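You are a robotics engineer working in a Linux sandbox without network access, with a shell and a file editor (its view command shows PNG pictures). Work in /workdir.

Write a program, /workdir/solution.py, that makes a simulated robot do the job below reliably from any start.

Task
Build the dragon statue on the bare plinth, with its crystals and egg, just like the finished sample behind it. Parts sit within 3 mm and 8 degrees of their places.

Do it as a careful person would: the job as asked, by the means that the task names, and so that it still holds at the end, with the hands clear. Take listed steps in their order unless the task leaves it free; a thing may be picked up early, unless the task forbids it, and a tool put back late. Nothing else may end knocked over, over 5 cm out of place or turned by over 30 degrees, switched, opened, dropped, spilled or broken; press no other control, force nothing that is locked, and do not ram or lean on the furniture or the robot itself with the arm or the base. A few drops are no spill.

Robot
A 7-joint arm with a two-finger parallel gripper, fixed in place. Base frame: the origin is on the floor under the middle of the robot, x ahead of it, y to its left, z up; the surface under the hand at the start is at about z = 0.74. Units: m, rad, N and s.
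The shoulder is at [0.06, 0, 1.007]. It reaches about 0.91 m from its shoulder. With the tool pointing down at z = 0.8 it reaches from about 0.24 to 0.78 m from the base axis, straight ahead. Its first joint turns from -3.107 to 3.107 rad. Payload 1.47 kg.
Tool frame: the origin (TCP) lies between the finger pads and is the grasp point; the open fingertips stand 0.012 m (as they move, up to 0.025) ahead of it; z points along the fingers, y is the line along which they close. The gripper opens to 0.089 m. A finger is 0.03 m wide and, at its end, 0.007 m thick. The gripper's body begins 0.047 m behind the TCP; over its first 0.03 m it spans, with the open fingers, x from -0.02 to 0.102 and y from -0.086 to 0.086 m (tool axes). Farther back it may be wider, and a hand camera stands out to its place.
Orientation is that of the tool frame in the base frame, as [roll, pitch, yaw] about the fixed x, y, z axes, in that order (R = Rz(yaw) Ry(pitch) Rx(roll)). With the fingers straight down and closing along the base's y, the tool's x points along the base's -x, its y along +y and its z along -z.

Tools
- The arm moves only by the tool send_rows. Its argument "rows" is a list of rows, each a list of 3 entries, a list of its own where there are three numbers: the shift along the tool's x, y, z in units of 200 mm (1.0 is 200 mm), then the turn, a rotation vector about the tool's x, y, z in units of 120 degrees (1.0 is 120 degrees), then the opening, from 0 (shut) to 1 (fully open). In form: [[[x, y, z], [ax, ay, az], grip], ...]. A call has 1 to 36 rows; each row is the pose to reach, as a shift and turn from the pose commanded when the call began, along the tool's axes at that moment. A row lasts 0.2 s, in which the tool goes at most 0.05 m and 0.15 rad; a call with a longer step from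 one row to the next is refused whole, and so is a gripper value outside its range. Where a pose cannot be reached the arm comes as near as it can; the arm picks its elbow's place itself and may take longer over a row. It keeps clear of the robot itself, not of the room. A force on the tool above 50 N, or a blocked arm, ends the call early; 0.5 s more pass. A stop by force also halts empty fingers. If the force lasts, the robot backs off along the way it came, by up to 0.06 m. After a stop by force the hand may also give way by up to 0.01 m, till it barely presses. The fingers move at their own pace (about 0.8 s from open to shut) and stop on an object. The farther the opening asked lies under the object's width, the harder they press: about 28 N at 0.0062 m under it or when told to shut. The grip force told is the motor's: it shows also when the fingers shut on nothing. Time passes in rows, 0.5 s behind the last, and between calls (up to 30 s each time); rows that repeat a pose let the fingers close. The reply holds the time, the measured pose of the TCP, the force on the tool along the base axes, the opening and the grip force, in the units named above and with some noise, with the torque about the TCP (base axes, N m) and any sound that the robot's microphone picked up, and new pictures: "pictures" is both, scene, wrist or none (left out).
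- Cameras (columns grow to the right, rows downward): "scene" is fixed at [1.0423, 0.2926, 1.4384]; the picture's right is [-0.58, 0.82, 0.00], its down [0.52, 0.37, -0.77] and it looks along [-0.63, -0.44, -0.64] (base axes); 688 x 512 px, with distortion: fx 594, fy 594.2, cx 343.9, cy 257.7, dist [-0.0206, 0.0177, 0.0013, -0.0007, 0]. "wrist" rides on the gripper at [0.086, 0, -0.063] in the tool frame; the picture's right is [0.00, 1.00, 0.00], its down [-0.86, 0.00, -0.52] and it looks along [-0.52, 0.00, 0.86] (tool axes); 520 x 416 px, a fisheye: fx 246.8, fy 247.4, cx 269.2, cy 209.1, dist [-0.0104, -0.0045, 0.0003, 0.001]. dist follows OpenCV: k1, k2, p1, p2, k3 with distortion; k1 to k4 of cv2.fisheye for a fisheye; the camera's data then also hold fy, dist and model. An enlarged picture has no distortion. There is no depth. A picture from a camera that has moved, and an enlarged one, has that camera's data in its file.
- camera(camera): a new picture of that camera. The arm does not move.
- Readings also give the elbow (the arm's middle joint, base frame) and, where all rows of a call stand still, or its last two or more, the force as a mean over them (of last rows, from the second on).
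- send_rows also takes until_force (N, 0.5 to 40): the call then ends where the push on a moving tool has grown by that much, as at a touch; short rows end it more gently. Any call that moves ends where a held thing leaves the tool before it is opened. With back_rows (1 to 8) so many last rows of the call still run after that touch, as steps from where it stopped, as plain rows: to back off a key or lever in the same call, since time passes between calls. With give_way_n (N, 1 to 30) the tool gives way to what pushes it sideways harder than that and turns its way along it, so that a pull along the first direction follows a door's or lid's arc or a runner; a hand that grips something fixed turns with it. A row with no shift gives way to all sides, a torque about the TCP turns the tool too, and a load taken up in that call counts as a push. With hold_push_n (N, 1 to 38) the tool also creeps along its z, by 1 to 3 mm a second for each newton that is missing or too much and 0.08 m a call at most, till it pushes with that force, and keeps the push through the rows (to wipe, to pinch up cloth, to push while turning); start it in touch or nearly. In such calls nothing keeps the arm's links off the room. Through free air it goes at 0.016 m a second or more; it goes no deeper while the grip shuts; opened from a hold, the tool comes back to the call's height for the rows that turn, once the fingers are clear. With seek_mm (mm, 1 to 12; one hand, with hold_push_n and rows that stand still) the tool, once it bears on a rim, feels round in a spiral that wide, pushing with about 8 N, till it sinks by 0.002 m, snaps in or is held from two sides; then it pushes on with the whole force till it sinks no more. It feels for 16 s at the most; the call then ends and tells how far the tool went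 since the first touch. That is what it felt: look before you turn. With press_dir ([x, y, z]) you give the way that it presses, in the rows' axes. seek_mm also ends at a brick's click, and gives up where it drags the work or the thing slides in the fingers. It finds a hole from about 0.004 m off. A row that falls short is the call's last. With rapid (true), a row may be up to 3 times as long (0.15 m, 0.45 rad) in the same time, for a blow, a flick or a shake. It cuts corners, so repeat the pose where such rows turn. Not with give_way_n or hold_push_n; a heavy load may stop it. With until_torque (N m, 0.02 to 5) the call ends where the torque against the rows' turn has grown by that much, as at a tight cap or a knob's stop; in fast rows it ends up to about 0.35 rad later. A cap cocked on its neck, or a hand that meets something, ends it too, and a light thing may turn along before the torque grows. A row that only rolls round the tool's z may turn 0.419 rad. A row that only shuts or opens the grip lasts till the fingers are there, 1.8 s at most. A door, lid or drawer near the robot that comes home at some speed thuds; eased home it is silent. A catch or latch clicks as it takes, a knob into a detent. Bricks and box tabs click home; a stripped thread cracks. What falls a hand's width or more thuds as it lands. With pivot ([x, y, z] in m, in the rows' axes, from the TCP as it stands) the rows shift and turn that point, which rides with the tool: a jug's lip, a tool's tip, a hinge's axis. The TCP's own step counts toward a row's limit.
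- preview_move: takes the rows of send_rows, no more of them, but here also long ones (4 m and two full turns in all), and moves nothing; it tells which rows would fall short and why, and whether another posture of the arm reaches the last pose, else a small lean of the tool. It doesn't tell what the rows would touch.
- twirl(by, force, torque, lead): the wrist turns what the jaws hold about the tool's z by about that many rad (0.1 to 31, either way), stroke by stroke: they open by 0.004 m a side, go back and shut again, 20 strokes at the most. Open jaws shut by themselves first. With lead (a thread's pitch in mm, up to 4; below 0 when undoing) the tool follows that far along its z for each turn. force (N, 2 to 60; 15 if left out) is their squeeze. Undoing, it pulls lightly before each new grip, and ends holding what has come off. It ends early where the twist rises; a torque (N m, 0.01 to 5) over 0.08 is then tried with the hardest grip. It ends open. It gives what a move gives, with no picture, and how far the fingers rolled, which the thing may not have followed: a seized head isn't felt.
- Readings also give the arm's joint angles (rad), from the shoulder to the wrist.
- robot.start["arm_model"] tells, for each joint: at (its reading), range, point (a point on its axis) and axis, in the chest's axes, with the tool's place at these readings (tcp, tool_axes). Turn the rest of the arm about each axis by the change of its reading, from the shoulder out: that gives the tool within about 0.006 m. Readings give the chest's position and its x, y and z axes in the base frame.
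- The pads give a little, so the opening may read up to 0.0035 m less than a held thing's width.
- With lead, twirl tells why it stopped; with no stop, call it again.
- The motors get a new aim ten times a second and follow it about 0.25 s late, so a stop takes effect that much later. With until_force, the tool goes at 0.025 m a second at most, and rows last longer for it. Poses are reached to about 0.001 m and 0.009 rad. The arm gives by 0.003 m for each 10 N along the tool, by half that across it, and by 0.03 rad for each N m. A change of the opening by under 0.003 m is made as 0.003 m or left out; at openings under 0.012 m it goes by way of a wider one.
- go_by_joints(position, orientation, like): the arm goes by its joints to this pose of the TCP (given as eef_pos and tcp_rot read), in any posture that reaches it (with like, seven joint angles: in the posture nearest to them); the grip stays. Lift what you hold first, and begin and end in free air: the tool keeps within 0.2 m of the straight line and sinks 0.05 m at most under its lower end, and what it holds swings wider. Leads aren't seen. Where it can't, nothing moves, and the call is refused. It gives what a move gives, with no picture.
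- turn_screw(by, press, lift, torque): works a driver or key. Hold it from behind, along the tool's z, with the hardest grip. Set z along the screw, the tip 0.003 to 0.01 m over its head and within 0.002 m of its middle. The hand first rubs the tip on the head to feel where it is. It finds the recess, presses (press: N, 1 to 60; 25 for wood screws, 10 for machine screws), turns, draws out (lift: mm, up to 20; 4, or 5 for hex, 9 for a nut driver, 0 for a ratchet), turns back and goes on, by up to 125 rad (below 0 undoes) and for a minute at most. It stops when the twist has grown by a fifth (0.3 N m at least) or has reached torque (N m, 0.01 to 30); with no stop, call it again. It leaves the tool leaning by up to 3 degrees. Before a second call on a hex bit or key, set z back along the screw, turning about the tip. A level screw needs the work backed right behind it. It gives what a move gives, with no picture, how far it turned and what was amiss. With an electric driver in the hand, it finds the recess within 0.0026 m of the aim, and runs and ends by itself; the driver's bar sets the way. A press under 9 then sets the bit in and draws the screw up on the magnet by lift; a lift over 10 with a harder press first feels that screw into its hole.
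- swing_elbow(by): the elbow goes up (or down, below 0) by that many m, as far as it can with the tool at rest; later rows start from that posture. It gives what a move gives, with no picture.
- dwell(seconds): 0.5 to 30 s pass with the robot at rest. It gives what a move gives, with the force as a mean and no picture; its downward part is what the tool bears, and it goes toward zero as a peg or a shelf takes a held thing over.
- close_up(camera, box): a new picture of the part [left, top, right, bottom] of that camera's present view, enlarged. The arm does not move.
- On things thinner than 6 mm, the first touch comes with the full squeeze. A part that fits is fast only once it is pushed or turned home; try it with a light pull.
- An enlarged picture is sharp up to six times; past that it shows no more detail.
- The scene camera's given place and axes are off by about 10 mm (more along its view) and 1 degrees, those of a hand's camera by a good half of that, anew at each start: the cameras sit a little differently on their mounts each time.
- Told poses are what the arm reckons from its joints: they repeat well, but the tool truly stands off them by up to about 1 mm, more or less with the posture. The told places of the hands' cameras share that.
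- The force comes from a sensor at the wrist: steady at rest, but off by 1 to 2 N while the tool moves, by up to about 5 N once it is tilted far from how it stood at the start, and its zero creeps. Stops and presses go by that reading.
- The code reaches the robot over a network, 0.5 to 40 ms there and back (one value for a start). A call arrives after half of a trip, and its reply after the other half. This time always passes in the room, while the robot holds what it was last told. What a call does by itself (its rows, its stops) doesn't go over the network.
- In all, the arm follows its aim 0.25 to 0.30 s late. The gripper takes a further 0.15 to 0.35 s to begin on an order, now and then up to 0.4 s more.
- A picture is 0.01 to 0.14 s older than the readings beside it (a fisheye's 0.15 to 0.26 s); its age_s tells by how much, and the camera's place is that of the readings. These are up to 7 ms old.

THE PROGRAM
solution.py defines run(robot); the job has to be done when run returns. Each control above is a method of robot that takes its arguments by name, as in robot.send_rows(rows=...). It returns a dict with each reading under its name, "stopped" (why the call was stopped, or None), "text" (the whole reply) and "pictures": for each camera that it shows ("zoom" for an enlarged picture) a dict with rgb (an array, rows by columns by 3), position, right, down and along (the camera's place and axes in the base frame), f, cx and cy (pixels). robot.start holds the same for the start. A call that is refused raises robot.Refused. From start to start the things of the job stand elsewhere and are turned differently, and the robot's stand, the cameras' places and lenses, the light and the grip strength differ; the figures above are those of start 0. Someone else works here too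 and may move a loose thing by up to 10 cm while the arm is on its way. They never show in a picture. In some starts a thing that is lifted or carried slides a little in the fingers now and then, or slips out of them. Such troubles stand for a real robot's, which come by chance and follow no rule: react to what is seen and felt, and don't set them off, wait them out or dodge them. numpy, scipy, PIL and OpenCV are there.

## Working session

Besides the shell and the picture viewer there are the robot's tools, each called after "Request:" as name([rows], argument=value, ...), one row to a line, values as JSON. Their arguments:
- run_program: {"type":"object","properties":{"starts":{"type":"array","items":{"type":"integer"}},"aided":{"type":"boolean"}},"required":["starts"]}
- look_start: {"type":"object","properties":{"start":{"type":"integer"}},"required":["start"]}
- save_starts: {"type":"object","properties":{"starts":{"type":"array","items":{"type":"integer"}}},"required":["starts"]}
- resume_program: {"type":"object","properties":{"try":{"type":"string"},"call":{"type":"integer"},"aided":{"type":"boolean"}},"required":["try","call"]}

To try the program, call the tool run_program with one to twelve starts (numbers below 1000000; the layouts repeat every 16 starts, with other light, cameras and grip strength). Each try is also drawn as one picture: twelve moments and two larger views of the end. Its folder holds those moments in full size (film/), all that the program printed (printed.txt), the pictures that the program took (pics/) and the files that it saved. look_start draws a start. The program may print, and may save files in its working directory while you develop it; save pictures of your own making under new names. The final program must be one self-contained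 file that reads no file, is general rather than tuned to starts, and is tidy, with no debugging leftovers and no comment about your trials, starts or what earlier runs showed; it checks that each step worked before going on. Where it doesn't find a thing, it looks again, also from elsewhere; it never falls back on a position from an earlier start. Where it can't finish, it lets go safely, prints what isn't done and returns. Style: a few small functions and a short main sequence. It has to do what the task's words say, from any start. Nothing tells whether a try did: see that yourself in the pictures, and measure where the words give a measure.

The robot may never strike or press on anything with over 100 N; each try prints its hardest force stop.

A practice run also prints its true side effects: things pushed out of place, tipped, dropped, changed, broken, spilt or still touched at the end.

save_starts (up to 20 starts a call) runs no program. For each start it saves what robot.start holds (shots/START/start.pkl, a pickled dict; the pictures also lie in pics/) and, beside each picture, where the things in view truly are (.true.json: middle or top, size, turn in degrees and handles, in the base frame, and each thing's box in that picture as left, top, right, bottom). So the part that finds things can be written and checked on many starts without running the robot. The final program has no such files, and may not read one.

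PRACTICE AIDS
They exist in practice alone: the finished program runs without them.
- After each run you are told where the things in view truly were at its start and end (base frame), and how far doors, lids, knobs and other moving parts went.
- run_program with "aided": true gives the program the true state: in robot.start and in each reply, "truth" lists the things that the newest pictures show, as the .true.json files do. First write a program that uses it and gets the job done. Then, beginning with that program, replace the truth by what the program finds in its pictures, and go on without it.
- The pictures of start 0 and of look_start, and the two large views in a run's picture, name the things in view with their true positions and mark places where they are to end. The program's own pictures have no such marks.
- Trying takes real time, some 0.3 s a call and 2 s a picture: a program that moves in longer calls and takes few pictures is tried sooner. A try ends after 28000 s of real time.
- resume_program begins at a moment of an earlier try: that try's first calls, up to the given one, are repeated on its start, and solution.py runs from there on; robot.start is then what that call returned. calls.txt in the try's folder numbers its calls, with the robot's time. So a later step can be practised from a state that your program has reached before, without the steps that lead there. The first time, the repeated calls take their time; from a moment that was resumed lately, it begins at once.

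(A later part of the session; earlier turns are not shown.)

```bash
cd /workdir && ls && wc -l src/*.py dev/*.py && cat src/a_geom.py src/b_kit.py
```

```text
dev
pics
runs
shots
solution.py
src
start0
v
    66 src/a_geom.py
   132 src/b_kit.py
   112 src/bb_scene.py
    70 src/c_pic.py
    74 src/d_plinth.py
    99 src/e_fit.py
   132 src/f_arm.py
    77 src/g_find.py
   117 dev/b_kit_first.py
    73 dev/base.py
     5 dev/build.py
    17 dev/ex1.py
    11 dev/ex2.py
    22 dev/ex3.py
    56 dev/ex4.py
    46 dev/ex5.py
    14 dev/ex6.py
    82 dev/ex7.py
    91 dev/ex8.py
     9 dev/ex9.py
    34 dev/hooks.py
    61 dev/lib.py
    27 dev/model.py
    13 dev/mont.py
   169 dev/mot.py
    60 dev/refine.py
     9 dev/t1.py
    18 dev/t10.py
    17 dev/t11.py
     4 dev/t12.py
     7 dev/t13.py
     9 dev/t14.py
     9 dev/t15.py
    15 dev/t16.py
    28 dev/t17.py
    21 dev/t18.py
    13 dev/t19.py
    39 dev/t2.py
    14 dev/t20.py
    13 dev/t3.py
    15 dev/t4.py
    12 dev/t5.py
    18 dev/t6.py
     6 dev/t7.py
    10 dev/t8.py
     8 dev/t9.py
    44 dev/vis.py
  1998 total
"""Builds the dragon statue: finds the plinth and the parts with the hand camera, then plugs in one part after another."""
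from dataclasses import dataclass, replace
from functools import cached_property

import cv2
import numpy as np
from scipy import ndimage
from scipy.optimize import least_squares
from scipy.spatial import ConvexHull, cKDTree
from scipy.spatial.transform import Rotation

MM = 0.001
DEG = np.pi / 180
UP = np.array([0.0, 0.0, 1.0])
inv, norm = np.linalg.inv, np.linalg.norm


class Trouble(Exception):
    """A step that cannot be done."""


# ---------------------------------------------------------------- poses (4 x 4 matrices)

def pose(at=(0, 0, 0), turn=(0, 0, 0)):
    T = np.eye(4)
    T[:3, :3], T[:3, 3] = Rotation.from_rotvec(turn).as_matrix(), at
    return T


def upright(at, yaw):
    return pose(at, yaw * UP)


def shifted(T, by):
    return pose(by) @ T


def at_height(T, z):
    return shifted(T, (z - T[2, 3]) * UP)


def apply(T, points):
    return np.asarray(points) @ T[:3, :3].T + T[:3, 3]


def turn_of(T):
    return Rotation.from_matrix(T[:3, :3]).as_rotvec()


def apart(A, B):
    """The distance and the angle between two poses."""
    return norm(A[:3, 3] - B[:3, 3]), norm(turn_of(inv(A) @ B))


def heading(T):
    return np.arctan2(T[1, 0], T[0, 0])


def wrap(angle):
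    return (angle + np.pi) % (2 * np.pi) - np.pi


def unit(v):
    return v / np.maximum(norm(v, axis=-1, keepdims=True), 1e-12)


# ---------------------------------------------------------------- the kit (mm; x to the dragon's front, origin at the peg's root)

PLINTH_TOP = (206, 132)
PLINTH_SIZE = (214, 140, 28)
STAND_SIZE = (44, 44, 18)
WING_SWEEP = 148 * DEG
GLOBE = np.array([[np.cos(a) * np.cos(b), np.sin(a) * np.cos(b), np.sin(b)]
                  for a in np.arange(0, 360, 15) * DEG for b in np.arange(-90, 91, 15) * DEG]).round(6)


def hull(*nodes, roundness=1):
    """One convex piece around nodes (x, y, z, radius or three radii); roundness 0 makes the nodes boxes."""
    return [np.vstack([[x, y, z] + np.sign(GLOBE) * abs(GLOBE) ** roundness * r for x, y, z, r in nodes]) * MM]


def loft(*nodes, roundness=1):
    return [hull(*ends, roundness=roundness)[0] for ends in zip(nodes, nodes[1:])]


def lathe(*rings, roundness=1):
    return hull(*[(0, 0, z, (r, r, 0)) for z, r in rings], roundness=roundness)


def paired(pieces):
    return pieces + [piece * [1, -1, 1] for piece in pieces]


def tail_shape():
    skin = lathe((0, 9.7), (5, 10.3)) + loft(
        (8.8, 0.3, 12.7, 10.0), (-7.0, 0.6, 12.5, 9.0), (-16.1, 5.0, 13.1, 8.6), (-24.1, 11.8, 16.3, 7.4),
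        (-26.9, 20.6, 22.0, 6.4), (-26.3, 31.3, 31.2, 5.2), (-17.9, 39.5, 44.5, 3.5))
    return skin + hull((-22.5, 44.2, 47.9, 0), (-20.5, 35.7, 49.8, 0), (-12.9, 33.9, 45.8, 0), (-12.4, 45.4, 42.4, 0), (-7.2, 45.1, 61.8, 0)), []


def body_shape():
    trunk = loft((-12.4, 0, 3, (24.3, 22.2, 0)), (-11.1, 0, 15, (33.2, 24.9, 0)), (-7.5, 0, 30, (29.7, 24.9, 0)), (-0.8, 0, 40, (29.3, 22.9, 0)),
                 (2.5, 0, 50, (28.3, 21.8, 0)), (6.0, 0, 62, (32.4, 24.4, 0)), (6.8, 0, 74, (28.8, 21.9, 0)), roundness=0.8)
    legs = (loft((24.2, 17.1, 44.1, 7.0), (31.8, 19.2, 26.0, 5.4), (37.3, 17.3, 9.2, 5.0))
            + loft((-21.8, 22.0, 22.6, 8.2), (-5.7, 23.8, 20.8, 8.0), (-13.8, 26.5, 5.9, 4.5), (5.7, 26.8, 5.6, 4.4)))
    belly = loft((20, 0, 10, (3, 11, 2)), (28, 0, 40, (3, 11, 2)), (35, 0, 60, (3, 11, 2)), (34, 0, 72, (3, 11, 2)), roundness=0.3)
    spines = loft((-45, 0, 14, (4, 2, 2)), (-30, 0, 50, (4, 2, 2)), (-23, 0, 72, (4, 2, 2)))
    claws = hull((44, 17, 3, (5, 5, 3))) + hull((14, 26, 4, (6, 5, 3)))
    return trunk + paired(legs), belly + spines + paired(claws)


def neck_shape():
    skin = loft(*[(x, 0, z, (13.0 - z / 50 * 3.0, 11.6 - z / 50 * 2.4, 0)) for x, z in [(0.8, 0), (-0.1, 12), (2.0, 25), (6.1, 38), (8.8, 50)]], roundness=0.8)
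    plates = loft((11, 0, 5, (2, 7, 2)), (11, 0, 22, (2, 7, 2)), (16, 0, 45, (2, 7, 2)), roundness=0.3)
    return skin, plates + loft((-14, 0, 7, (4, 2, 2)), (-13, 0, 22, (4, 2, 2)), (-5, 0, 46, (4, 2, 2)))


def head_shape():
    skull = hull((-11.0, 0, 14.7, (0, 7.5, 7.3)), (-4, 0, 16.1, (0, 9.5, 9.7)), (4, 0, 14.4, (0, 12.2, 13.2)), (12, 0, 16.5, (0, 9.7, 9.1)),
                 (31.9, 0, 13.3, (0, 4.2, 4.4)))
    horns = loft((-3, 8, 19, 3.5), (-11, 13, 27, 3), (-17, 15, 36, 2), (-21, 14, 44, 1))
    return skull + lathe((0, 9.1), (6, 9.6)) + hull((7.7, 0, 5.9, 5.0), (23.8, 0, -0.4, 2.7)), paired(horns + hull((9, 10, 19, 3)))


def wing_shape(side):
    elbow = (10.6, 0, 71.8)
    tips = [(86.8, 0, 99.4), (92.7, 0, 60.6), (69.0, 0, 29.3), (33.8, 0, 14.8)]
    rim = [tips[0], (78.2, 0, 86.0), (81.6, 0, 70.9), tips[1], (76.5, 0, 54.5), (67.6, 0, 42.2), tips[2], (50.3, 0, 31.4), (38.8, 0, 25.0), tips[3], (3, 0, 14.8)]
    arm = lathe((0, 6.7), (7.1, 7.0)) + loft((0, 0, 7, 5.5), (-0.0, 0, 30, 5.8), (3.8, 0, 52, 5.2), (11.5, 0, 70.9, 4.8))
    ribs = [hull((*elbow, 3.9), (*tip, 2.1))[0] for tip in tips]
    web = [hull(*[(*corner, (0, 2.4, 0)) for corner in (elbow, *edge)])[0] for edge in zip(rim, rim[1:])]
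    claw = hull((11, 0, 75, 2), (10, 0, 84, 0.5))
    return [[apply(upright((0, 0, 0), side * WING_SWEEP), piece) for piece in group] for group in (arm + ribs + web, claw)]


def egg_shape():
    return lathe((0, 7.4), (4, 10.8), (9, 12.3), (15, 12.5), (21, 11.3), (26, 9.7), (31, 6.2), (33.2, 2.3)), []


def crystal_shape(height):
    return lathe((0, 8.1), (height - 15.9, 9.6), (height, 0), roundness=0), []


@dataclass
class Part:
    """A part: where it plugs in, its peg, where the pads hold it, and its shape (skin in its own colour, and trim)."""
    name: str
    colour: str
    parent: str
    socket: tuple
    peg_width: float
    peg_length: float
    grip: tuple
    shape: tuple
    grip_yaw: float = 0
    symmetry: int = 1

    def __post_init__(self):
        half = self.peg_width / 2
        peg = lathe((0, half), (2.5 - self.peg_length, half), (-self.peg_length, half - 1.5), roundness=0)
        self.skin, self.trim = ([piece[ConvexHull(piece).vertices] for piece in group] for group in (self.shape[0] + peg, self.shape[1]))
        self.corners = np.vstack(self.skin + self.trim)
        self.middle = (self.corners.min(0) + self.corners.max(0)) / 2
        self.radius = norm(self.corners - self.middle, axis=1).max()
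        self.inside, self.surface = sample_solid(self.skin + self.trim)
        self.centre_of_mass = self.inside.mean(0)


def lattice(low, high, pitch):
    return np.stack(np.meshgrid(*[np.arange(a, b + 1e-9, pitch) for a, b in zip(low, high)], indexing="ij"), axis=-1)


def sample_solid(pieces, pitch=2.5 * MM):
    """Points inside a union of convex pieces, and points on its surface."""
    corners = np.vstack(pieces)
    grid = lattice(corners.min(0) - pitch / 2, corners.max(0) + pitch, pitch).reshape(-1, 3)
    height, normal = np.ones(len(grid)), np.zeros_like(grid)
    for piece in pieces:
        faces = ConvexHull(piece).equations
        near = np.flatnonzero(((grid > piece.min(0) - pitch) & (grid < piece.max(0) + pitch)).all(1))
        above = grid[near] @ faces[:, :3].T + faces[:, 3]
        closer = above.max(1) < height[near]
        height[near[closer]], normal[near[closer]] = above.max(1)[closer], faces[above.argmax(1)[closer], :3]
    return grid[height < 0], (grid - height[:, None] * normal)[abs(height) < pitch / 2]


KIT = {part.name: part for part in [
    Part("tail", "red", "plinth", (-66, -10, 0), 10, 14.5, (11, 0, 21.5), tail_shape(), -3 * DEG),
    Part("egg", "gold", "plinth", (12, 46, 0), 8, 12, (0, 0, 22), egg_shape(), symmetry=4),
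    Part("short crystal", "green", "plinth", (78, 38, 0), 8, 12, (0, 0, 23), crystal_shape(40), symmetry=4),
    Part("tall crystal", "blue", "plinth", (78, -38, 0), 8, 12, (0, 0, 32), crystal_shape(62), symmetry=4),
    Part("body", "red", "plinth", (0, -10, 0), 16, 15, (6, 0, 60), body_shape()),
    Part("neck", "red", "body", (21, 0, 74), 10, 13, (4, 0, 32), neck_shape()),
    Part("right wing", "red", "body", (-5, -12, 74), 8, 13, (-11, -7, 54), wing_shape(-1), -WING_SWEEP),
    Part("left wing", "red", "body", (-5, 12, 74), 8, 13, (-11, 7, 54), wing_shape(1), WING_SWEEP),
    Part("head", "red", "neck", (8, 0, 50), 8, 12, (9, 0, 22.5), head_shape())]}
```

```bash
cd /workdir && cat src/bb_scene.py src/c_pic.py src/d_plinth.py
```

```text
# ---------------------------------------------------------------- the hand and what is in its way

SHOULDER = np.array([0.06, 0.0, 1.007])
REACH, WRIST_BEHIND, WRIST_ASIDE = 0.637, 0.247, 0.076
MAX_OPENING, MAX_ROLL, MAX_LEAN = 0.089, 2.7, 56 * DEG


def hand(at, yaw, tilt=0.0):
    """A pose of the tool, pointing down but for a tilt about the line along which it closes."""
    return upright(at, yaw) @ pose(turn=(0, -tilt, 0)) @ pose(turn=(np.pi, 0, 0))


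def lean_of(T):
    """The turn that takes straight down to the tool's direction."""
    return unit(np.cross(-UP, T[:3, 2])) * np.arccos(np.clip(-T[2, 2], -1, 1))


def yaw_of(T):
    return heading(pose(turn=-lean_of(T)) @ T)


def bearing(T):
    return np.arctan2(T[1, 3], T[0, 3] - SHOULDER[0])


def roll_of(T):
    """About the angle of the arm's last joint."""
    return wrap(bearing(T) - yaw_of(T))


def wrist_of(T):
    behind = T[:3, 3] - WRIST_BEHIND * T[:3, 2]
    return behind + WRIST_ASIDE * unit(np.cross(np.cross(T[:3, 2], SHOULDER - behind), T[:3, 2]))


def spare_reach(T):
    return REACH - norm(wrist_of(T) - SHOULDER)


def within_reach(T):
    """The pose, leaned outward if the arm is too short for it."""
    T, outward = T.copy(), pose(turn=0.005 * np.array([np.sin(bearing(T)), -np.cos(bearing(T)), 0]))
    for _ in range(200):
        if spare_reach(T) >= 0:
            break
        T[:3, :3] = outward[:3, :3] @ T[:3, :3]
    return T


def gripper_boxes(opening):
    """The hand as boxes (lower and upper corner) in the tool frame; those on the side of +y come first."""
    w = opening / 2 / MM
    half = np.array([[-15, w, 15, 15, w + 9, 25], [-15, w, -15, 15, w + 16, 15], [-16, w, -22, 16, w + 20, -15],
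                     [-18, w, -32, 18, w + 28, -22], [-19, 12, -62, 19, min(w + 54, 88), -32], [-20, 0, -75, 20, 54, -47],
                     [-40, 0, -200, 40, 54, -65], [66, -24, -100, 104, 24, -47], [20, 0, -120, 70, 24, -65],
                     [-80, 0, -200, 0, 40, -100]]).reshape(-1, 2, 3) * MM
    return np.vstack([half, np.sort(half * [1, -1, 1], axis=1)])


def box_corners(boxes):
    return boxes[:, lattice((0, 0, 0), (1, 1, 1), 1).reshape(-1, 3).astype(int), [0, 1, 2]]


def hand_clearance(T, opening, points):
    """The distance from the hand to the nearest of the points, up to 3 cm."""
    boxes = gripper_boxes(opening)[:10]
    local = apply(inv(T), points)
    local[:, 1] = abs(local[:, 1])
    local = local[((local > boxes.min((0, 1)) - 0.03) & (local < boxes.max((0, 1)) + 0.03)).all(1)]
    gaps = np.maximum(boxes[:, :1] - local, local - boxes[:, 1:])
    return (norm(np.maximum(gaps, 0), axis=2) + np.minimum(gaps.max(2), 0)).min(initial=0.03)


def block_under(T, size):
    return T, np.array([[[-0.5, -0.5, -1], [0.5, 0.5, 0]]]) * size * MM


@dataclass
class Scene:
    """The board's height, the parts' poses by name, the fixed blocks as (pose, box), and points on other things."""
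    floor: float
    poses: dict
    blocks: list
    clutter: np.ndarray

    def without(self, name):
        return replace(self, poses={other: T for other, T in self.poses.items() if other != name})

    def with_stand(self, T):
        return replace(self, blocks=self.blocks + [block_under(T, STAND_SIZE)])

    @cached_property
    def things(self):
        return np.vstack([self.clutter, *(apply(T, KIT[name].surface) for name, T in self.poses.items())])

    @cached_property
    def points(self):
        return np.vstack([self.things, *(apply(T, lattice(box[0, 0] * [1, 1, 0], box[0, 1], 4 * MM).reshape(-1, 3)) for T, box in self.blocks)])

    @cached_property
    def tree(self):
        return cKDTree(self.points)

    def clearance(self, T, opening, load=None):
        """How near the hand and the wrist come to anything, and the points that the hand carries, up to 3 cm."""
        lowest = apply(T, box_corners(gripper_boxes(opening)))[..., 2].min()
        gaps = [lowest - self.floor, self.tree.query(wrist_of(T))[0] - 0.06, hand_clearance(T, opening, self.points)]
        if load is not None:
            gaps.append(self.tree.query(apply(T, load), distance_upper_bound=0.03)[0].min())
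        return min(gaps)


# ---------------------------------------------------------------- pictures

class Picture:
    """A picture of the hand camera; `mount` corrects the camera's told place and `gains` its colour cast."""

    def __init__(self, data, tcp, opening, mount, gains=1):
        self.lens, self.tcp, self.opening, self.mount = data, tcp, opening, mount
        self.rgb = cv2.GaussianBlur((data["rgb"] * gains).astype(np.float32), (0, 0), 0.8)
        axes = np.column_stack([data["right"], data["down"], data["along"]])
        self.told = pose(data["position"], Rotation.from_matrix(axes).as_rotvec())

    @property
    def camera(self):
        return self.told @ self.mount

    @property
    def eye(self):
        return self.camera[:3, 3]

    def project(self, points):
        return pixels(self.lens, apply(inv(self.camera), points)).astype(np.float32)

    def sample(self, points):
        """The colours at a 2-D array of points; NaN outside the picture."""
        return cv2.remap(self.rgb, self.project(points), None, cv2.INTER_LINEAR, borderValue=(np.nan,) * 3)


def pixels(lens, q):
    """Where points given in the camera's axes show in its picture."""
    if lens.get("model") == "fisheye":
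        off = np.maximum(norm(q[..., :2], axis=-1, keepdims=True), 1e-9)
        angle = np.arctan2(off, q[..., 2:])
        flat = q[..., :2] / off * angle * np.polyval([*lens["dist"][::-1], 1], angle ** 2)
    else:
        flat = q[..., :2] / np.maximum(q[..., 2:], 5 * MM)
    return flat * [lens["f"], lens.get("fy", lens["f"])] + [lens["cx"], lens["cy"]]


def tint(rgb, colour):
    """How much the pixels have this colour: about 0 for grey, 0.5 for the colour in full."""
    r, g, b = np.moveaxis(rgb, -1, 0)
    rg, rb, gb = ((more - less) / (more + less + 12) for more, less in ((r, g), (r, b), (g, b)))
    return np.minimum(*{"red": (rg, rb + 0.1), "green": (-rg, gb + 0.25), "blue": (-rb, 0.25 - rg), "gold": (gb, 0.7 - rg)}[colour])


def find_edges(picture, points, across, reach, colour=None):
    """Seeks an edge from each point along `across`: where the colour ends, or else the sharpest change.

    Returns the points found and which of them are clear."""
    steps = np.linspace(-reach, reach, 33)
    lines = points[:, None] + steps[:, None] * across[:, None]
    along = unit(np.cross(across, points - picture.eye))[:, None]
    rgb = sum(picture.sample(lines + side * MM * along) for side in (-0.5, 0, 0.5)) / 3
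    blur = max(1.5, 0.3 * MM / (steps[1] - steps[0]))
    if colour:
        rise = -ndimage.gaussian_filter1d(tint(rgb, colour), blur, axis=1, order=1, mode="nearest")
    else:
        rise = norm(ndimage.gaussian_filter1d(rgb, blur, axis=1, order=1, mode="nearest"), axis=2) / (rgb.mean((1, 2))[:, None] + 20)
    rise = np.nan_to_num(rise) * blur * 2.5
    best = np.clip((rise * (1 - 0.4 * (steps / reach) ** 2)).argmax(1), 1, len(steps) - 2)
    before, peak, after = (rise[np.arange(len(best)), best + k] for k in (-1, 0, 1))
    fine = np.clip(0.5 * (before - after) / np.minimum(before - 2 * peak + after, -1e-9), -1, 1)
    return points + (steps[best] + fine * (steps[1] - steps[0]))[:, None] * across, peak > 0.07


def soften(miss, scale):
    """Residuals for least squares in which outliers weigh little."""
    return np.sign(miss) * np.sqrt(np.log1p((miss / scale) ** 2))


# ---------------------------------------------------------------- the plinth

def square_edges(x, y, length, width, count):
    """Points on the sides of a level rectangle (mm), and their tangents."""
    tangents = np.repeat([[0, 1, 0], [-1, 0, 0], [0, -1, 0], [1, 0, 0]], count, axis=0)
    along = np.tile(np.linspace(-0.3, 0.3, count), 4)[:, None]
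    return ((np.cross(tangents, UP) / 2 + tangents * along) * [length, width, 0] + [x, y, 0]) * MM, tangents


def plinth_sockets():
    return [(*part.socket[:2], part.peg_width + 0.3) for part in KIT.values() if part.parent == "plinth"]


def match_plinth(picture, centre, span, yaws, pitch):
    """The best match of the bare plinth's top within `span` of `centre`: its score and its pose."""
    def grid(half):
        ticks = np.arange(-round(half / pitch), round(half / pitch) + 1) * pitch
        return np.stack([*np.meshgrid(ticks, ticks), np.zeros((len(ticks),) * 2)], axis=-1)

    def detail(image):
        return image - 0.8 * cv2.GaussianBlur(image, (0, 0), 10 * MM / pitch)

    view = detail(np.log(np.nan_to_num(picture.sample(grid(span + 0.14) + centre).mean(2), nan=60) + 20))
    best = (-1, None)
    for yaw in yaws:
        flat = apply(upright((0, 0, 0), -yaw), grid(0.14))[..., :2] / MM
        top = (abs(flat) < np.array(PLINTH_TOP) / 2).all(2).astype(np.float32)
        for x, y, size in plinth_sockets():
            top[(abs(flat - [x, y]) < size / 2).all(2)] = -0.5
        _, score, _, at = cv2.minMaxLoc(cv2.matchTemplate(view, detail(top), cv2.TM_CCOEFF_NORMED))
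        if score > best[0]:
            best = (score, upright(centre + [at[0] * pitch - span, at[1] * pitch - span, 0], yaw))
    return best


def calibrate(pictures, guess):
    """Fits the plinth's pose and the camera's mount to the plinth's edges; also tells the share of socket edges that agree."""
    edges = [square_edges(0, 0, *PLINTH_TOP, 9)] + [square_edges(x, y, size, size, 3) for x, y, size in plinth_sockets()]
    points, tangents = (np.vstack(group) for group in zip(*edges))
    yaws = heading(guess) + np.arange(-4, 4.1, 1) * DEG
    seen = [match_plinth(picture, guess[:3, 3], 0.03, yaws, 1 * MM)[1] for picture in pictures]

    def unpack(x):
        return guess @ upright(x[:3], x[3]), pose(x[4:7], x[7:])

    def trace(picture, T, reach):
        placed = apply(T, points)
        found, clear = find_edges(picture, placed, unit(np.cross(tangents @ T[:3, :3].T, placed - picture.eye)), reach)
        return apply(inv(picture.camera), found), clear

    def errors(x):
        plinth, mount = unpack(x)
        cameras = [inv(plinth) @ picture.told @ mount for picture in pictures]
        return np.array([(unit(np.cross(tangents, ray @ C[:3, :3].T)) * (C[:3, 3] - points)).sum(1) for C, ray in zip(cameras, rays)])

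    x = np.zeros(10)
    for reach in (4 * MM, 2 * MM, 1.2 * MM):
        rays, clear = map(np.array, zip(*[trace(picture, T, reach) for picture, T in zip(pictures, seen)]))
        for scale in (10 * MM, reach / 5):
            x = least_squares(lambda x: soften(errors(x)[clear], scale), x, x_scale=0.01).x
        plinth, mount = unpack(x)
        seen = [plinth] * len(pictures)
        for picture in pictures:
            picture.mount = mount
    return plinth, mount, (clear & (abs(errors(x)) < 0.6 * MM))[:, len(edges[0][0]):].mean()


def colour_gains(pictures, plinth):
    """The gains that make the plinth's top grey."""
    top = apply(plinth, lattice((-0.09, -0.05, 0), (0.09, 0.05, 0), 0.01)[:, :, 0])
    grey = np.nanmedian([picture.sample(top) for picture in pictures], axis=(0, 1, 2))
    return grey.mean() / grey
```

```bash
cd /workdir && cat src/e_fit.py src/f_arm.py src/g_find.py
```

```text
# ---------------------------------------------------------------- fitting a part's outline to pictures

def hidden(picture, points, scene):
    """Which points lie behind the hand or behind a block."""
    behind = np.zeros(len(points), bool)
    for T, boxes in [(picture.tcp, gripper_boxes(picture.opening)), *scene.blocks]:
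        eye = apply(inv(T), picture.eye)
        hits = (boxes[:, :, None] - eye) / (apply(inv(T), points) - eye + 1e-12)
        enter, leave = hits.min(1).max(2), hits.max(1).min(2)
        behind |= ((0 < enter) & (enter < np.minimum(leave, 1))).any(0)
    return behind


class Sketch:
    """A small flat view from a picture's camera toward a point, in which parts are drawn."""

    def __init__(self, picture, centre, radius, size):
        ahead = unit(centre - picture.eye)
        self.camera = pose(picture.eye, Rotation.align_vectors([ahead], [UP])[0].as_rotvec())
        self.lens = {"f": size / 2 * norm(centre - picture.eye) / radius, "cx": size / 2, "cy": size / 2}
        self.mask = np.zeros((size, size), np.uint8)

    def flat(self, points):
        return pixels(self.lens, apply(inv(self.camera), points)).astype(np.float32)

    def draw(self, points, value=1):
        """Fills the convex hull of the points, and returns its corners in turn."""
        u = self.flat(points)
        ring = cv2.convexHull(u, returnPoints=False)[:, 0]
        cv2.fillConvexPoly(self.mask, (u[ring] * 8).astype(np.int32), value, shift=3)
        return ring

    def draw_parts(self, poses, value=1):
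        for name, T in poses.items():
            part = KIT[name]
            u = self.flat(apply(T, part.corners[::7]))
            if (u.max(0) > 0).all() and (u.min(0) < len(self.mask)).all():
                for piece in part.skin + part.trim:
                    self.draw(apply(T, piece), value)

    def covered(self, points):
        u = np.clip(self.flat(points).round().astype(int), 0, len(self.mask) - 1)
        return self.mask[u[:, 1], u[:, 0]] > 0


def outline(part, T, picture, scene, margin):
    """Points on the part's visible outline and the outward directions there; `margin` is kept from other parts."""
    sketch = Sketch(picture, apply(T, part.middle), 1.5 * part.radius + margin, 600)
    points, tangents = [], []
    for piece in part.skin:
        piece = apply(T, piece)
        ring = piece[sketch.draw(piece)]
        sides = np.roll(ring, -1, axis=0) - ring
        lengths = norm(np.cross(sides, unit(ring - picture.eye)), axis=1)
        ticks = np.arange(0, lengths.sum(), 1.5 * MM)
        k = np.searchsorted(lengths.cumsum(), ticks, side="right")
        points.append(ring[k] + sides[k] * (1 - (lengths.cumsum()[k] - ticks) / lengths[k])[:, None])
        tangents.append(sides[k])
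    for piece in part.trim:
        sketch.draw(apply(T, piece))
    sketch.draw_parts(scene.poses)
    points = np.vstack(points)
    across = unit(np.cross(np.vstack(tangents), points - picture.eye))
    keep = np.isfinite(picture.sample(points[None])[0, :, 0])
    for out in (0.8 * MM, margin):
        keep &= ~sketch.covered(points + out * across)
    for out in (-1 * MM, margin):
        keep &= ~hidden(picture, points + out * across, scene)
    return points[keep], across[keep]


def fit(part, guess, pictures, scene, slack=(30, 30, 30, 30, 30, 30), frame=None, reaches=(8, 5, 3, 2, 1.5)):
    """Refines a part's pose. It is likely to be off by `slack` (mm and degrees), along and about the axes of `frame`.

    Returns the pose and the share of the outline that agrees with the pictures."""
    frame = pose(apply(guess, part.middle)) if frame is None else frame
    scale = np.array(slack) * np.repeat([MM, DEG], 3)

    def placed(x):
        return frame @ pose(*np.split(x * scale, 2)) @ inv(frame) @ guess

    def misses(x):
        return ((apply(placed(x), local) - found) * across).sum(1)

    x = np.zeros(6)
    for reach in np.array(reaches) * MM:
        edges = []
        for picture in pictures:
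            points, across = outline(part, placed(x), picture, scene, min(reach, 3 * MM))
            if len(points):
                edges.append((points, across, *find_edges(picture, points, across, reach, part.colour)))
        if not edges:
            return guess, 0.0
        points, across, found, clear = map(np.concatenate, zip(*edges))
        local = apply(inv(placed(x)), points)
        x = least_squares(lambda x: np.r_[soften(misses(x)[clear], reach / 3), 3 * x], x, max_nfev=12).x
    return placed(x), (clear & (abs(misses(x)) < 0.9 * MM)).sum() / (len(clear) + 10)


# ---------------------------------------------------------------- the arm

CAMERA_AT = np.array([0.086, 0, -0.063])


def glide(start, goal, step, turn_step):
    """Poses from start to goal, turning the way round that the last joint can take."""
    spin = bearing(goal) - bearing(start) - roll_of(goal) + roll_of(start)
    shift, lean = goal[:3, 3] - start[:3, 3], lean_of(goal) - lean_of(start)
    count = int(np.ceil(max(norm(shift) / step, np.hypot(spin, norm(lean)) / turn_step, 1)))
    return [within_reach(pose(start[:3, 3] + k * shift, lean_of(start) + k * lean) @ hand((0, 0, 0), yaw_of(start) + k * spin))
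            for k in np.arange(1, count + 1) / count]


class Arm:
    """Moves the robot by poses in the base frame; `aim` is the pose last commanded."""

    def __init__(self, robot):
        self.robot, self.width, self.mount, self.gains = robot, MAX_OPENING, np.eye(4), np.ones(3)
        self.note(robot.start)
        self.aim = self.tcp
        wrist = robot.start["pictures"]["wrist"]
        self.lens, self.seat = wrist, inv(self.tcp) @ Picture(wrist, self.tcp, self.opening, self.mount).told

    def note(self, reply):
        self.tcp = pose(reply["eef_pos"], Rotation.from_euler("xyz", reply["tcp_rot"]).as_rotvec())
        self.force, self.opening = np.array(reply["ft_force"]), reply["opening"]
        return reply["stopped"]

    def send(self, path, **options):
        steps = [inv(self.aim) @ T for T in path]
        rows = [[(T[:3, 3] / 0.2).tolist(), (turn_of(T) / (120 * DEG)).tolist(), self.width / MAX_OPENING] for T in steps]
        stop = self.note(self.robot.send_rows(rows=rows, **options))
        way, self.aim = unit(path[-1][:3, 3] - self.aim[:3, 3]), path[-1]
        if stop:
            self.aim = shifted(self.aim, way * (way @ (self.tcp - self.aim)[:3, 3]))
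        off, turned = apart(self.aim, self.tcp)
        if off > 8 * MM or turned > 3 * DEG or (stop and "until_force" not in options):
            self.aim = self.tcp
            return stop or "the arm fell short"
        return stop

    def follow(self, path, **options):
        """Goes through the poses; returns why it stopped on the way, if it did."""
        for k in range(0, len(path), 36):
            if stop := self.send(path[k:k + 36], **options):
                return stop
        return None

    def move(self, goal, step=0.035, **options):
        return self.follow(glide(self.aim, goal, step, 0.1), **options)

    def jump(self, goal):
        goal = within_reach(goal)
        like = [bearing(goal), 0.2, 0.0, 1.7, 0.0, 1.24, np.clip(roll_of(goal), -3, 3)]
        stop = self.note(self.robot.go_by_joints(position=goal[:3, 3].tolist(), like=np.array(like).tolist(),
                                                 orientation=Rotation.from_matrix(goal[:3, :3]).as_euler("xyz").tolist()))
        self.aim = self.tcp if stop else goal
        return stop

    def travel(self, goal, scene, load=None):
        """Goes up, across and down to the goal, no higher than is needed to clear the scene."""
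        opening = max(self.width, self.opening)
        ceiling = scene.points[:, 2].max() + 0.13 + (0 if load is None else norm(load, axis=1).max())
        if max(norm(lean_of(self.aim)), norm(lean_of(goal))) > 32 * DEG and apart(self.aim, goal)[1] > 15 * DEG:
            return (self.move(at_height(self.aim, max(ceiling, self.aim[2, 3]))) or self.jump(at_height(goal, ceiling)) or self.move(goal))
        step, turn_step = (0.04, 0.12) if load is None else (0.03, 0.08)
        for level in np.r_[np.arange(min(self.aim[2, 3], goal[2, 3]), ceiling, 0.015), ceiling]:
            start, end = (at_height(T, max(level, T[2, 3])) for T in (self.aim, goal))
            across = glide(start, end, step, turn_step)
            if all(scene.clearance(T, opening, load) > 0.018 for T in across[:-1]):
                break
        return self.follow(glide(self.aim, start, step, turn_step) + across + glide(end, goal, step, turn_step))

    def grip(self, width):
        self.width = float(np.clip(width, 0, MAX_OPENING))
        self.send([self.aim])

    def rest(self):
        self.note(self.robot.dwell(seconds=0.5))

    def photograph(self, centre=None, radius=None):
        """A picture of the hand camera at rest: the whole view, or enlarged round a ball."""
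        self.rest()
        box = None
        if centre is not None:
            local = apply(inv(self.tcp @ self.seat @ self.mount), centre)
            u = pixels(self.lens, local + radius * GLOBE)
            box = np.clip([u.min(0), u.max(0)], 0, self.lens["rgb"].shape[1::-1]).astype(int)
        if box is None or np.ptp(box, axis=0).min() < 30 or np.ptp(box, axis=0).max() > 330:
            data = self.robot.camera(camera="wrist")["pictures"]["wrist"]
        else:
            data = self.robot.close_up(camera="wrist", box=box.ravel().tolist())["pictures"]["zoom"]
        return Picture(data, self.tcp, self.opening, self.mount, self.gains)


def aimed(target, distance, yaw, tilt, pitch):
    """The pose of the tool in which the hand camera sees the target `pitch` off the fingers' direction."""
    turned = hand((0, 0, 0), yaw, tilt)
    return shifted(turned, target - apply(turned, CAMERA_AT + distance * np.array([-np.sin(pitch), 0, np.cos(pitch)])))


def viewpoints(target, scene, distance, count, worth=lambda T: 1):
    """Poses of the tool from which the hand camera sees the target from well-spread directions."""
    options = []
    for yaw in np.arange(0, 360, 30) * DEG:
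        for tilt, pitch in np.radians([(0, 25), (15, 15), (-15, 30), (25, 5), (25, -15)]):
            for extra in (0, 0.04, 0.08):
                T = aimed(target, distance + extra, yaw, tilt, pitch)
                if spare_reach(T) > 0 and abs(roll_of(T)) < MAX_ROLL and scene.clearance(T, MAX_OPENING) > 0.025:
                    options.append((T, unit(target - apply(T, CAMERA_AT))))
                    break
    if len(options) < count:
        raise Trouble("there is no place to look from")
    poses, sights = map(np.array, zip(*options))
    values, spread, chosen = np.array([worth(T) for T in poses]), 1 + sights[:, 2] / 2, []
    for _ in range(count):
        chosen.append(np.argmax(values * spread))
        spread = norm(sights[:, None] - sights[chosen], axis=2).min(1)
    return list(poses[chosen])


def tour(arm, scene, poses, centre=None, radius=None):
    """Takes a picture from each of the poses, the nearest first."""
    pictures, arm.width = [], MAX_OPENING
    while poses:
        T = poses.pop(np.argmin([abs(roll_of(T) - roll_of(arm.aim)) + 3 * apart(T, arm.aim)[0] for T in poses]))
        if not arm.travel(T, scene):
            pictures.append(arm.photograph(centre, radius))
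    return pictures


# ---------------------------------------------------------------- finding the plinth and the parts

TABLE, BOARD_THICKNESS, STATUE_HEIGHT = 0.74, 0.016, 0.21
TINTS, UNSEEN = {"red": 0.32, "blue": 0.27, "green": 0.2, "gold": 0.3}, 255
SKY = Scene(TABLE + STATUE_HEIGHT, {}, [], np.array([[0.5, 0, TABLE + STATUE_HEIGHT]]))


def find_plinth(arm):
    """Looks over the table till the bare plinth is found; returns its pose and calibrates the hand camera on it."""
    for x, y in [(0.58, -0.1), (0.56, 0.2), (0.5, -0.4), (0.42, 0.0)]:
        centre = np.array([x, y, TABLE + BOARD_THICKNESS + PLINTH_SIZE[2] * MM])
        for overview in tour(arm, SKY, [aimed(centre, 0.4, np.arctan2(y, x), 15 * DEG, 15 * DEG)]):
            score, guess = match_plinth(overview, centre, 0.24, np.arange(0, 360, 5) * DEG, 3 * MM)
            if score < 0.3:
                continue
            pictures = tour(arm, SKY, viewpoints(guess[:3, 3], SKY, 0.3, 6), guess[:3, 3], 0.135)
            yaws = heading(guess) + np.r_[-6:7:2, 174:187:2] * DEG
            _, guess = max((match_plinth(picture, guess[:3, 3], 0.03, yaws, 1.5 * MM) for picture in pictures), key=lambda match: match[0])
            plinth, mount, share = calibrate(pictures, guess)
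            if share > 0.6:
                arm.mount, arm.gains = mount, colour_gains(pictures, plinth)
                return plinth
    raise Trouble("the bare plinth was not found")


def colour_map(picture, scene):
    """For each pixel the number of its colour in TINTS, counted from 1; 0 for none, UNSEEN for what is known already."""
    labels = np.max([number * (tint(picture.rgb, colour) > TINTS[colour]) for number, colour in enumerate(TINTS, 1)], axis=0).astype(np.uint8)
    known = np.zeros_like(labels)
    u = picture.project(scene.things).round().astype(int)
    u = u[((u >= 0) & (u < known.shape[::-1])).all(1)]
    known[u[:, 1], u[:, 0]] = UNSEEN
    known[picture.rgb.max(2) < 4] = UNSEEN
    return np.maximum(cv2.dilate(labels, np.ones((2, 2))), cv2.dilate(known, np.ones((5, 5))))


def carve(pictures, scene, low, high, pitch):
    """The lumps of new things in a box of space, as (colour, points): places that show one colour from nearly all sides."""
    maps = [colour_map(picture, scene) for picture in pictures]
    heights = np.arange(low[2], high[2], pitch)
    floor = lattice(low, [*high[:2], low[2]], pitch)[:, :, 0]
    volume = np.zeros((len(heights), *floor.shape[:2]), np.uint8)
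    for layer, z in zip(volume, heights - low[2]):
        votes = np.array([cv2.remap(labels, picture.project(floor + z * UP), None, cv2.INTER_NEAREST, borderValue=UNSEEN)
                          for picture, labels in zip(pictures, maps)])
        hits = np.array([(votes == number).sum(0) for number in range(1, len(TINTS) + 1)])
        likely = hits.max(0) >= np.maximum(3, (votes == 0).sum(0))
        against = (votes[:, likely] == 0) & ~np.array([hidden(picture, floor[likely] + z * UP, scene) for picture in pictures])
        layer[likely] = (1 + hits[:, likely].argmax(0)) * (hits[:, likely].max(0) > 3 * against.sum(0))
    lumps = []
    for number, colour in enumerate(TINTS, 1):
        labels, count = ndimage.label(ndimage.binary_dilation(volume == number))
        lumps += [(colour, np.argwhere((labels == k) & (volume == number))[:, [1, 2, 0]] * pitch + low) for k in range(1, count + 1)]
    return [(colour, points) for colour, points in lumps if len(points) * pitch ** 3 > 1500 * MM ** 3]


def guesses(part, lump, turns):
    """Poses that put the part on the lump, one for each turn, and how badly each covers it."""
    own, seen = part.inside - part.centre_of_mass, lump - lump.mean(0)
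    own_few, seen_few = (points[np.random.default_rng(0).choice(len(points), 120)] for points in (own, seen))
    costs = cKDTree(seen).query(own_few @ turns.transpose(0, 2, 1))[0].mean(1) + cKDTree(own).query(seen_few @ turns)[0].mean(1)
    poses = np.tile(np.eye(4), (len(turns), 1, 1))
    poses[:, :3, :3], poses[:, :3, 3] = turns, lump.mean(0) - turns @ part.centre_of_mass
    return poses, costs


def spot_on_stand(part, lumps, pictures, scene, plinth):
    """The likeliest pose of the part upright on a stand that is square to the plinth, and the share of its outline that agrees."""
    turns = np.array([(plinth @ upright((0, 0, 0), k * 90 * DEG))[:3, :3] for k in range(4 // part.symmetry)])
    options = [pair for colour, lump in lumps if colour == part.colour for pair in zip(*guesses(part, lump, turns))]
    fits = []
    for T, _ in sorted(options, key=lambda pair: pair[1])[:5]:
        T = at_height(T, scene.floor + STAND_SIZE[2] * MM)
        fits.append(fit(part, T, pictures, scene.with_stand(T), slack=(20, 20, 1, 0, 0, 0), reaches=(6, 4, 3)))
    return max(fits, key=lambda result: result[1], default=(None, 0))
```

```bash
cd /workdir && cat dev/lib.py dev/hooks.py dev/ex9.py dev/build.py dev/t20.py
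```

```text
import pickle,glob,sys,os,time
from types import SimpleNamespace as NS
def src(*names):
    for n in names: exec(compile(open(f'/workdir/src/{n}.py').read(),n,'exec'),globals())
src(*[os.path.basename(f)[:-3] for f in sorted(glob.glob('/workdir/src/*.py'))])
np.set_printoptions(precision=2,suppress=True,linewidth=170)
def load(f): return pickle.load(open(f,'rb'))
def pic(f,mount=None,gains=None):
    d=load(f); tcp=d['tcp']
    if d['rgb'].ndim<3: d['rgb']=cv2.imdecode(d['rgb'],1)
    if mount is None: mount=d.get('mount')
    if np.shape(tcp)==(3,): T=np.eye(4); T[:3,:3]=d['R']; T[:3,3]=tcp; tcp=T
    p=Picture(d,tcp,d.get('opening',.089),np.eye(4),d.get('gains',1) if gains is None else gains); p.name=f; p.data=d
    if mount is not None: p.mount=mount
    return p
STANDS = {"head": (-20, 180, 90), "tail": (-90, -170, 90), "left wing": (95, 260, 90), "right wing": (50, -170, 90), "egg": (-110, 295, 90),
          "short crystal": (-10, 290, 90), "tall crystal": (-110, -290, 90), "neck": (-10, -270, 180), "body": (-105, 200, 90)}
def stands(plinth):
    B=plinth@upright((0,0,0),-np.pi/2)
    return {n:B@upright(np.array([x,y,-10])*MM,a*DEG) for n,(x,y,a) in STANDS.items()}
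SOCK={"tail":("plinth",(-66,-10,0)),"egg":("plinth",(12,46,0)),"short crystal":("plinth",(78,38,0)),"tall crystal":("plinth",(78,-38,0)),"body":("plinth",(0,-10,0)),
      "neck":("body",(21,0,74)),"right wing":("body",(-5,-12,74)),"left wing":("body",(-5,12,74)),"head":("neck",(8,0,50))}
def goals(plinth):
    g={'plinth':plinth}
    for n,(p,s) in SOCK.items(): g[n]=g[p]@pose(np.array(s)*MM)
    return g
def dataset(name,runs=None):
    """(picture, nominal pose, world) for every modelling view of the part"""
    out=[]; order=list(SOCK)
    for run,(pl,m) in load('/workdir/dev/sets.pkl').items():
        if runs and run[:3] not in runs: continue
        for f in sorted(glob.glob(f'/workdir/runs/{run}/{name.replace(" ","")}*.pkl')):
            w=stands(pl)
            if run.startswith('012'):
                g=goals(pl)
                for n in order[:order.index(name)+('_g' in f)]: w[n]=g[n]
            out.append((pic(f,m),w[name],scene_of(w,pl)))
    return out
def gridview(p,T,a,b,ra,rb,off=0,px=6):
    A,B=np.meshgrid(np.arange(ra[0],ra[1],1/px),np.arange(rb[1],rb[0],-1/px)); a,b=np.array(a,float),np.array(b,float)
    im=np.nan_to_num(p.sample(apply(T,(A[...,None]*a+B[...,None]*b+off*np.cross(a,b))*MM))); im=(255*(im/255)**.7).astype(np.uint8)[...,::-1].copy(); g=im.copy()
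    for v in range(-200,200,10):
        x=int(round((v-ra[0])*px)); y=int(round((rb[1]-v)*px))
        cv2.line(g,(x,0),(x,9999),(255,255,0) if v else (255,255,255),1); cv2.line(g,(0,y),(9999,y),(255,255,0) if v else (255,255,255),1)
    im=cv2.addWeighted(im,.75,g,.25,0)
    for v in range(-200,200,10):
        cv2.putText(im,str(v),(int((v-ra[0])*px)+1,im.shape[0]-3),0,.35,(0,255,255),1); cv2.putText(im,str(v),(1,int((rb[1]-v)*px)-2),0,.35,(0,255,255),1)
    d=apply(inv(T),p.camera[:3,3])*1000; cv2.putText(im,'%s cam %d %d %d'%(p.name.split('/')[-1][:-4],*d),(25,12),0,.4,(255,255,255),1)
    return im
def tile(ims,cols,out):
    H=max(i.shape[0] for i in ims); W=max(i.shape[1] for i in ims)
    ims=[np.pad(i,((0,H-i.shape[0]),(0,W-i.shape[1]),(0,0))) for i in ims]
    while len(ims)%cols: ims.append(ims[0]*0)
    cv2.imwrite(out,np.vstack([np.hstack(ims[r:r+cols]) for r in range(0,len(ims),cols)]))
def pickview(name,tag): return [d for d in dataset(name) if d[0].name.endswith(tag+'.pkl')][0][:2]
X,Y,Z=np.eye(3)

def scene_of(w,pl=None,seated=None):
    blocks=[block_under(T,STAND_SIZE) for n,T in w.items() if abs(T[2,3]-.774)<.004]
    if pl is not None: blocks.append(block_under(pl,PLINTH_SIZE))
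    return Scene(.756,dict(w),blocks,np.zeros((0,3)))
import pickle, builtins, time, traceback
np.set_printoptions(precision=1, suppress=True, linewidth=200)
STATE = {'n': 0, 'reply': None, 'truth': {}}
def log(*a): builtins.print('%6.1f' % STATE.get('t', 0), *a, file=open('log.txt', 'a'))
def tname(n): return {'left wing': 'left dragon wing', 'right wing': 'right dragon wing'}.get(n, n if 'crystal' in n else 'dragon ' + n)
class Spy:
    def __init__(self, robot): self._r = robot
    def __getattr__(self, k):
        v = getattr(self._r, k)
        if k in ('start', 'Refused'): return v
        def call(**kw):
            r = v(**kw); STATE['reply'] = r; STATE['t'] = r.get('t', STATE.get('t', 0)); STATE['calls'] = STATE.get('calls', 0) + 1
            for t in r.get('truth') or []: STATE['truth'][t['name']] = dict(t, t=STATE['t'])
            if r.get('sound'): log('      SOUND', r['sound'])
            if r.get('stopped') and 'as much as was asked' not in r['stopped']: log('      STOP', k, r['stopped'][:150])
            return r
        return call
_photo = Arm.photograph
def photograph(self, centre=None, radius=None):
    p = _photo(self, centre, radius); STATE['n'] += 1; p.n = STATE['n']
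    d = dict(p.lens, tcp=p.tcp, opening=p.opening, mount=p.mount, gains=self.gains, truth=STATE['reply'].get('truth'))
    d['rgb'] = cv2.imencode('.png', d['rgb'])[1]
    pickle.dump(d, open('p%03d.pkl' % STATE['n'], 'wb'))
    return p
Arm.photograph = photograph
def spy_on(name, show):
    f = globals()[name]
    def g(*a, **k):
        t = time.process_time(); r = f(*a, **k); s = show(r, *a, **k)
        if s: log(name, s, '(%.1fs)' % (time.process_time() - t))
        return r
    globals()[name] = g
spy_on('calibrate', lambda r, *a: f'{r[0][:3,3]/MM} {heading(r[0])/DEG:.2f} mount {r[1][:3,3]/MM} {turn_of(r[1])/DEG} share {r[2]:.2f}')
spy_on('match_plinth', lambda r, p, c, span, *a: span > .1 and f'{r[0]:.2f} {r[1][:3,3]/MM} {heading(r[1])/DEG:.1f}')
def run(robot):
    arm = Arm(Spy(robot))
    plinth = find_plinth(arm)
    pickle.dump((plinth, arm.mount), open('cal.pkl', 'wb'))
    log('first survey picture', STATE['n'] + 1)
    for side in (1, -1):
        tour(arm, SKY, viewpoints(apply(plinth, [0.22 * side, 0.02, 0]), SKY, 0.3, 5))
    tour(arm, SKY, viewpoints(apply(plinth, [0.12, -0.22, 0]), SKY, 0.3, 2))
    log('done')
"""build.py [extra dev files...]  -> solution.py"""
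import sys,glob
s=''.join(open(f).read() for f in sorted(glob.glob('/workdir/src/*.py'))).rstrip()+'\n'
for f in sys.argv[1:]: s+='\n\n'+open(f).read()
open('/workdir/solution.py','w').write(s); compile(s,'solution.py','exec'); print(len(s.split('\n')),'lines')
from lib import *
import lib
_fit=lib.fit; F=[]
def f(*a,**k): r=_fit(*a,**k); F.append(r); return r
lib.fit=f
for run in sorted(glob.glob('runs/014*')):
    pl,m=load(run+'/cal.pkl'); g=colour_gains([pic(f'{run}/p{k:03d}.pkl',m) for k in range(2,8)],pl); pics=[pic(f'{run}/p{k:03d}.pkl',m,g) for k in range(8,18)]
    sc=Scene(pl[2,3]-.028,{},[block_under(pl,PLINTH_SIZE)],np.zeros((0,3))); t=time.time()
    L=carve(pics,sc,pl[:3,3]+[-.2,-.38,-.024],pl[:3,3]+[.36,.38,.18],4*MM)
    L=[(c,p) for c,p in L if p[:,0].mean()<pl[0,3]+.16]; out=run[-2:]
    for n,part in KIT.items():
        F.clear(); T,s=spot_on_stand(part,L,pics,sc,pl); d,a=apart(T,stands(pl)[n])
        out+=' | %s %.1f%s %.2f/%.2f'%(n[:4],d/MM,'' if a<.1 else ' WRONG',s,([0]+sorted(x[1] for x in F))[-2])
    print(out,'%.0fs'%(time.time()-t))
```

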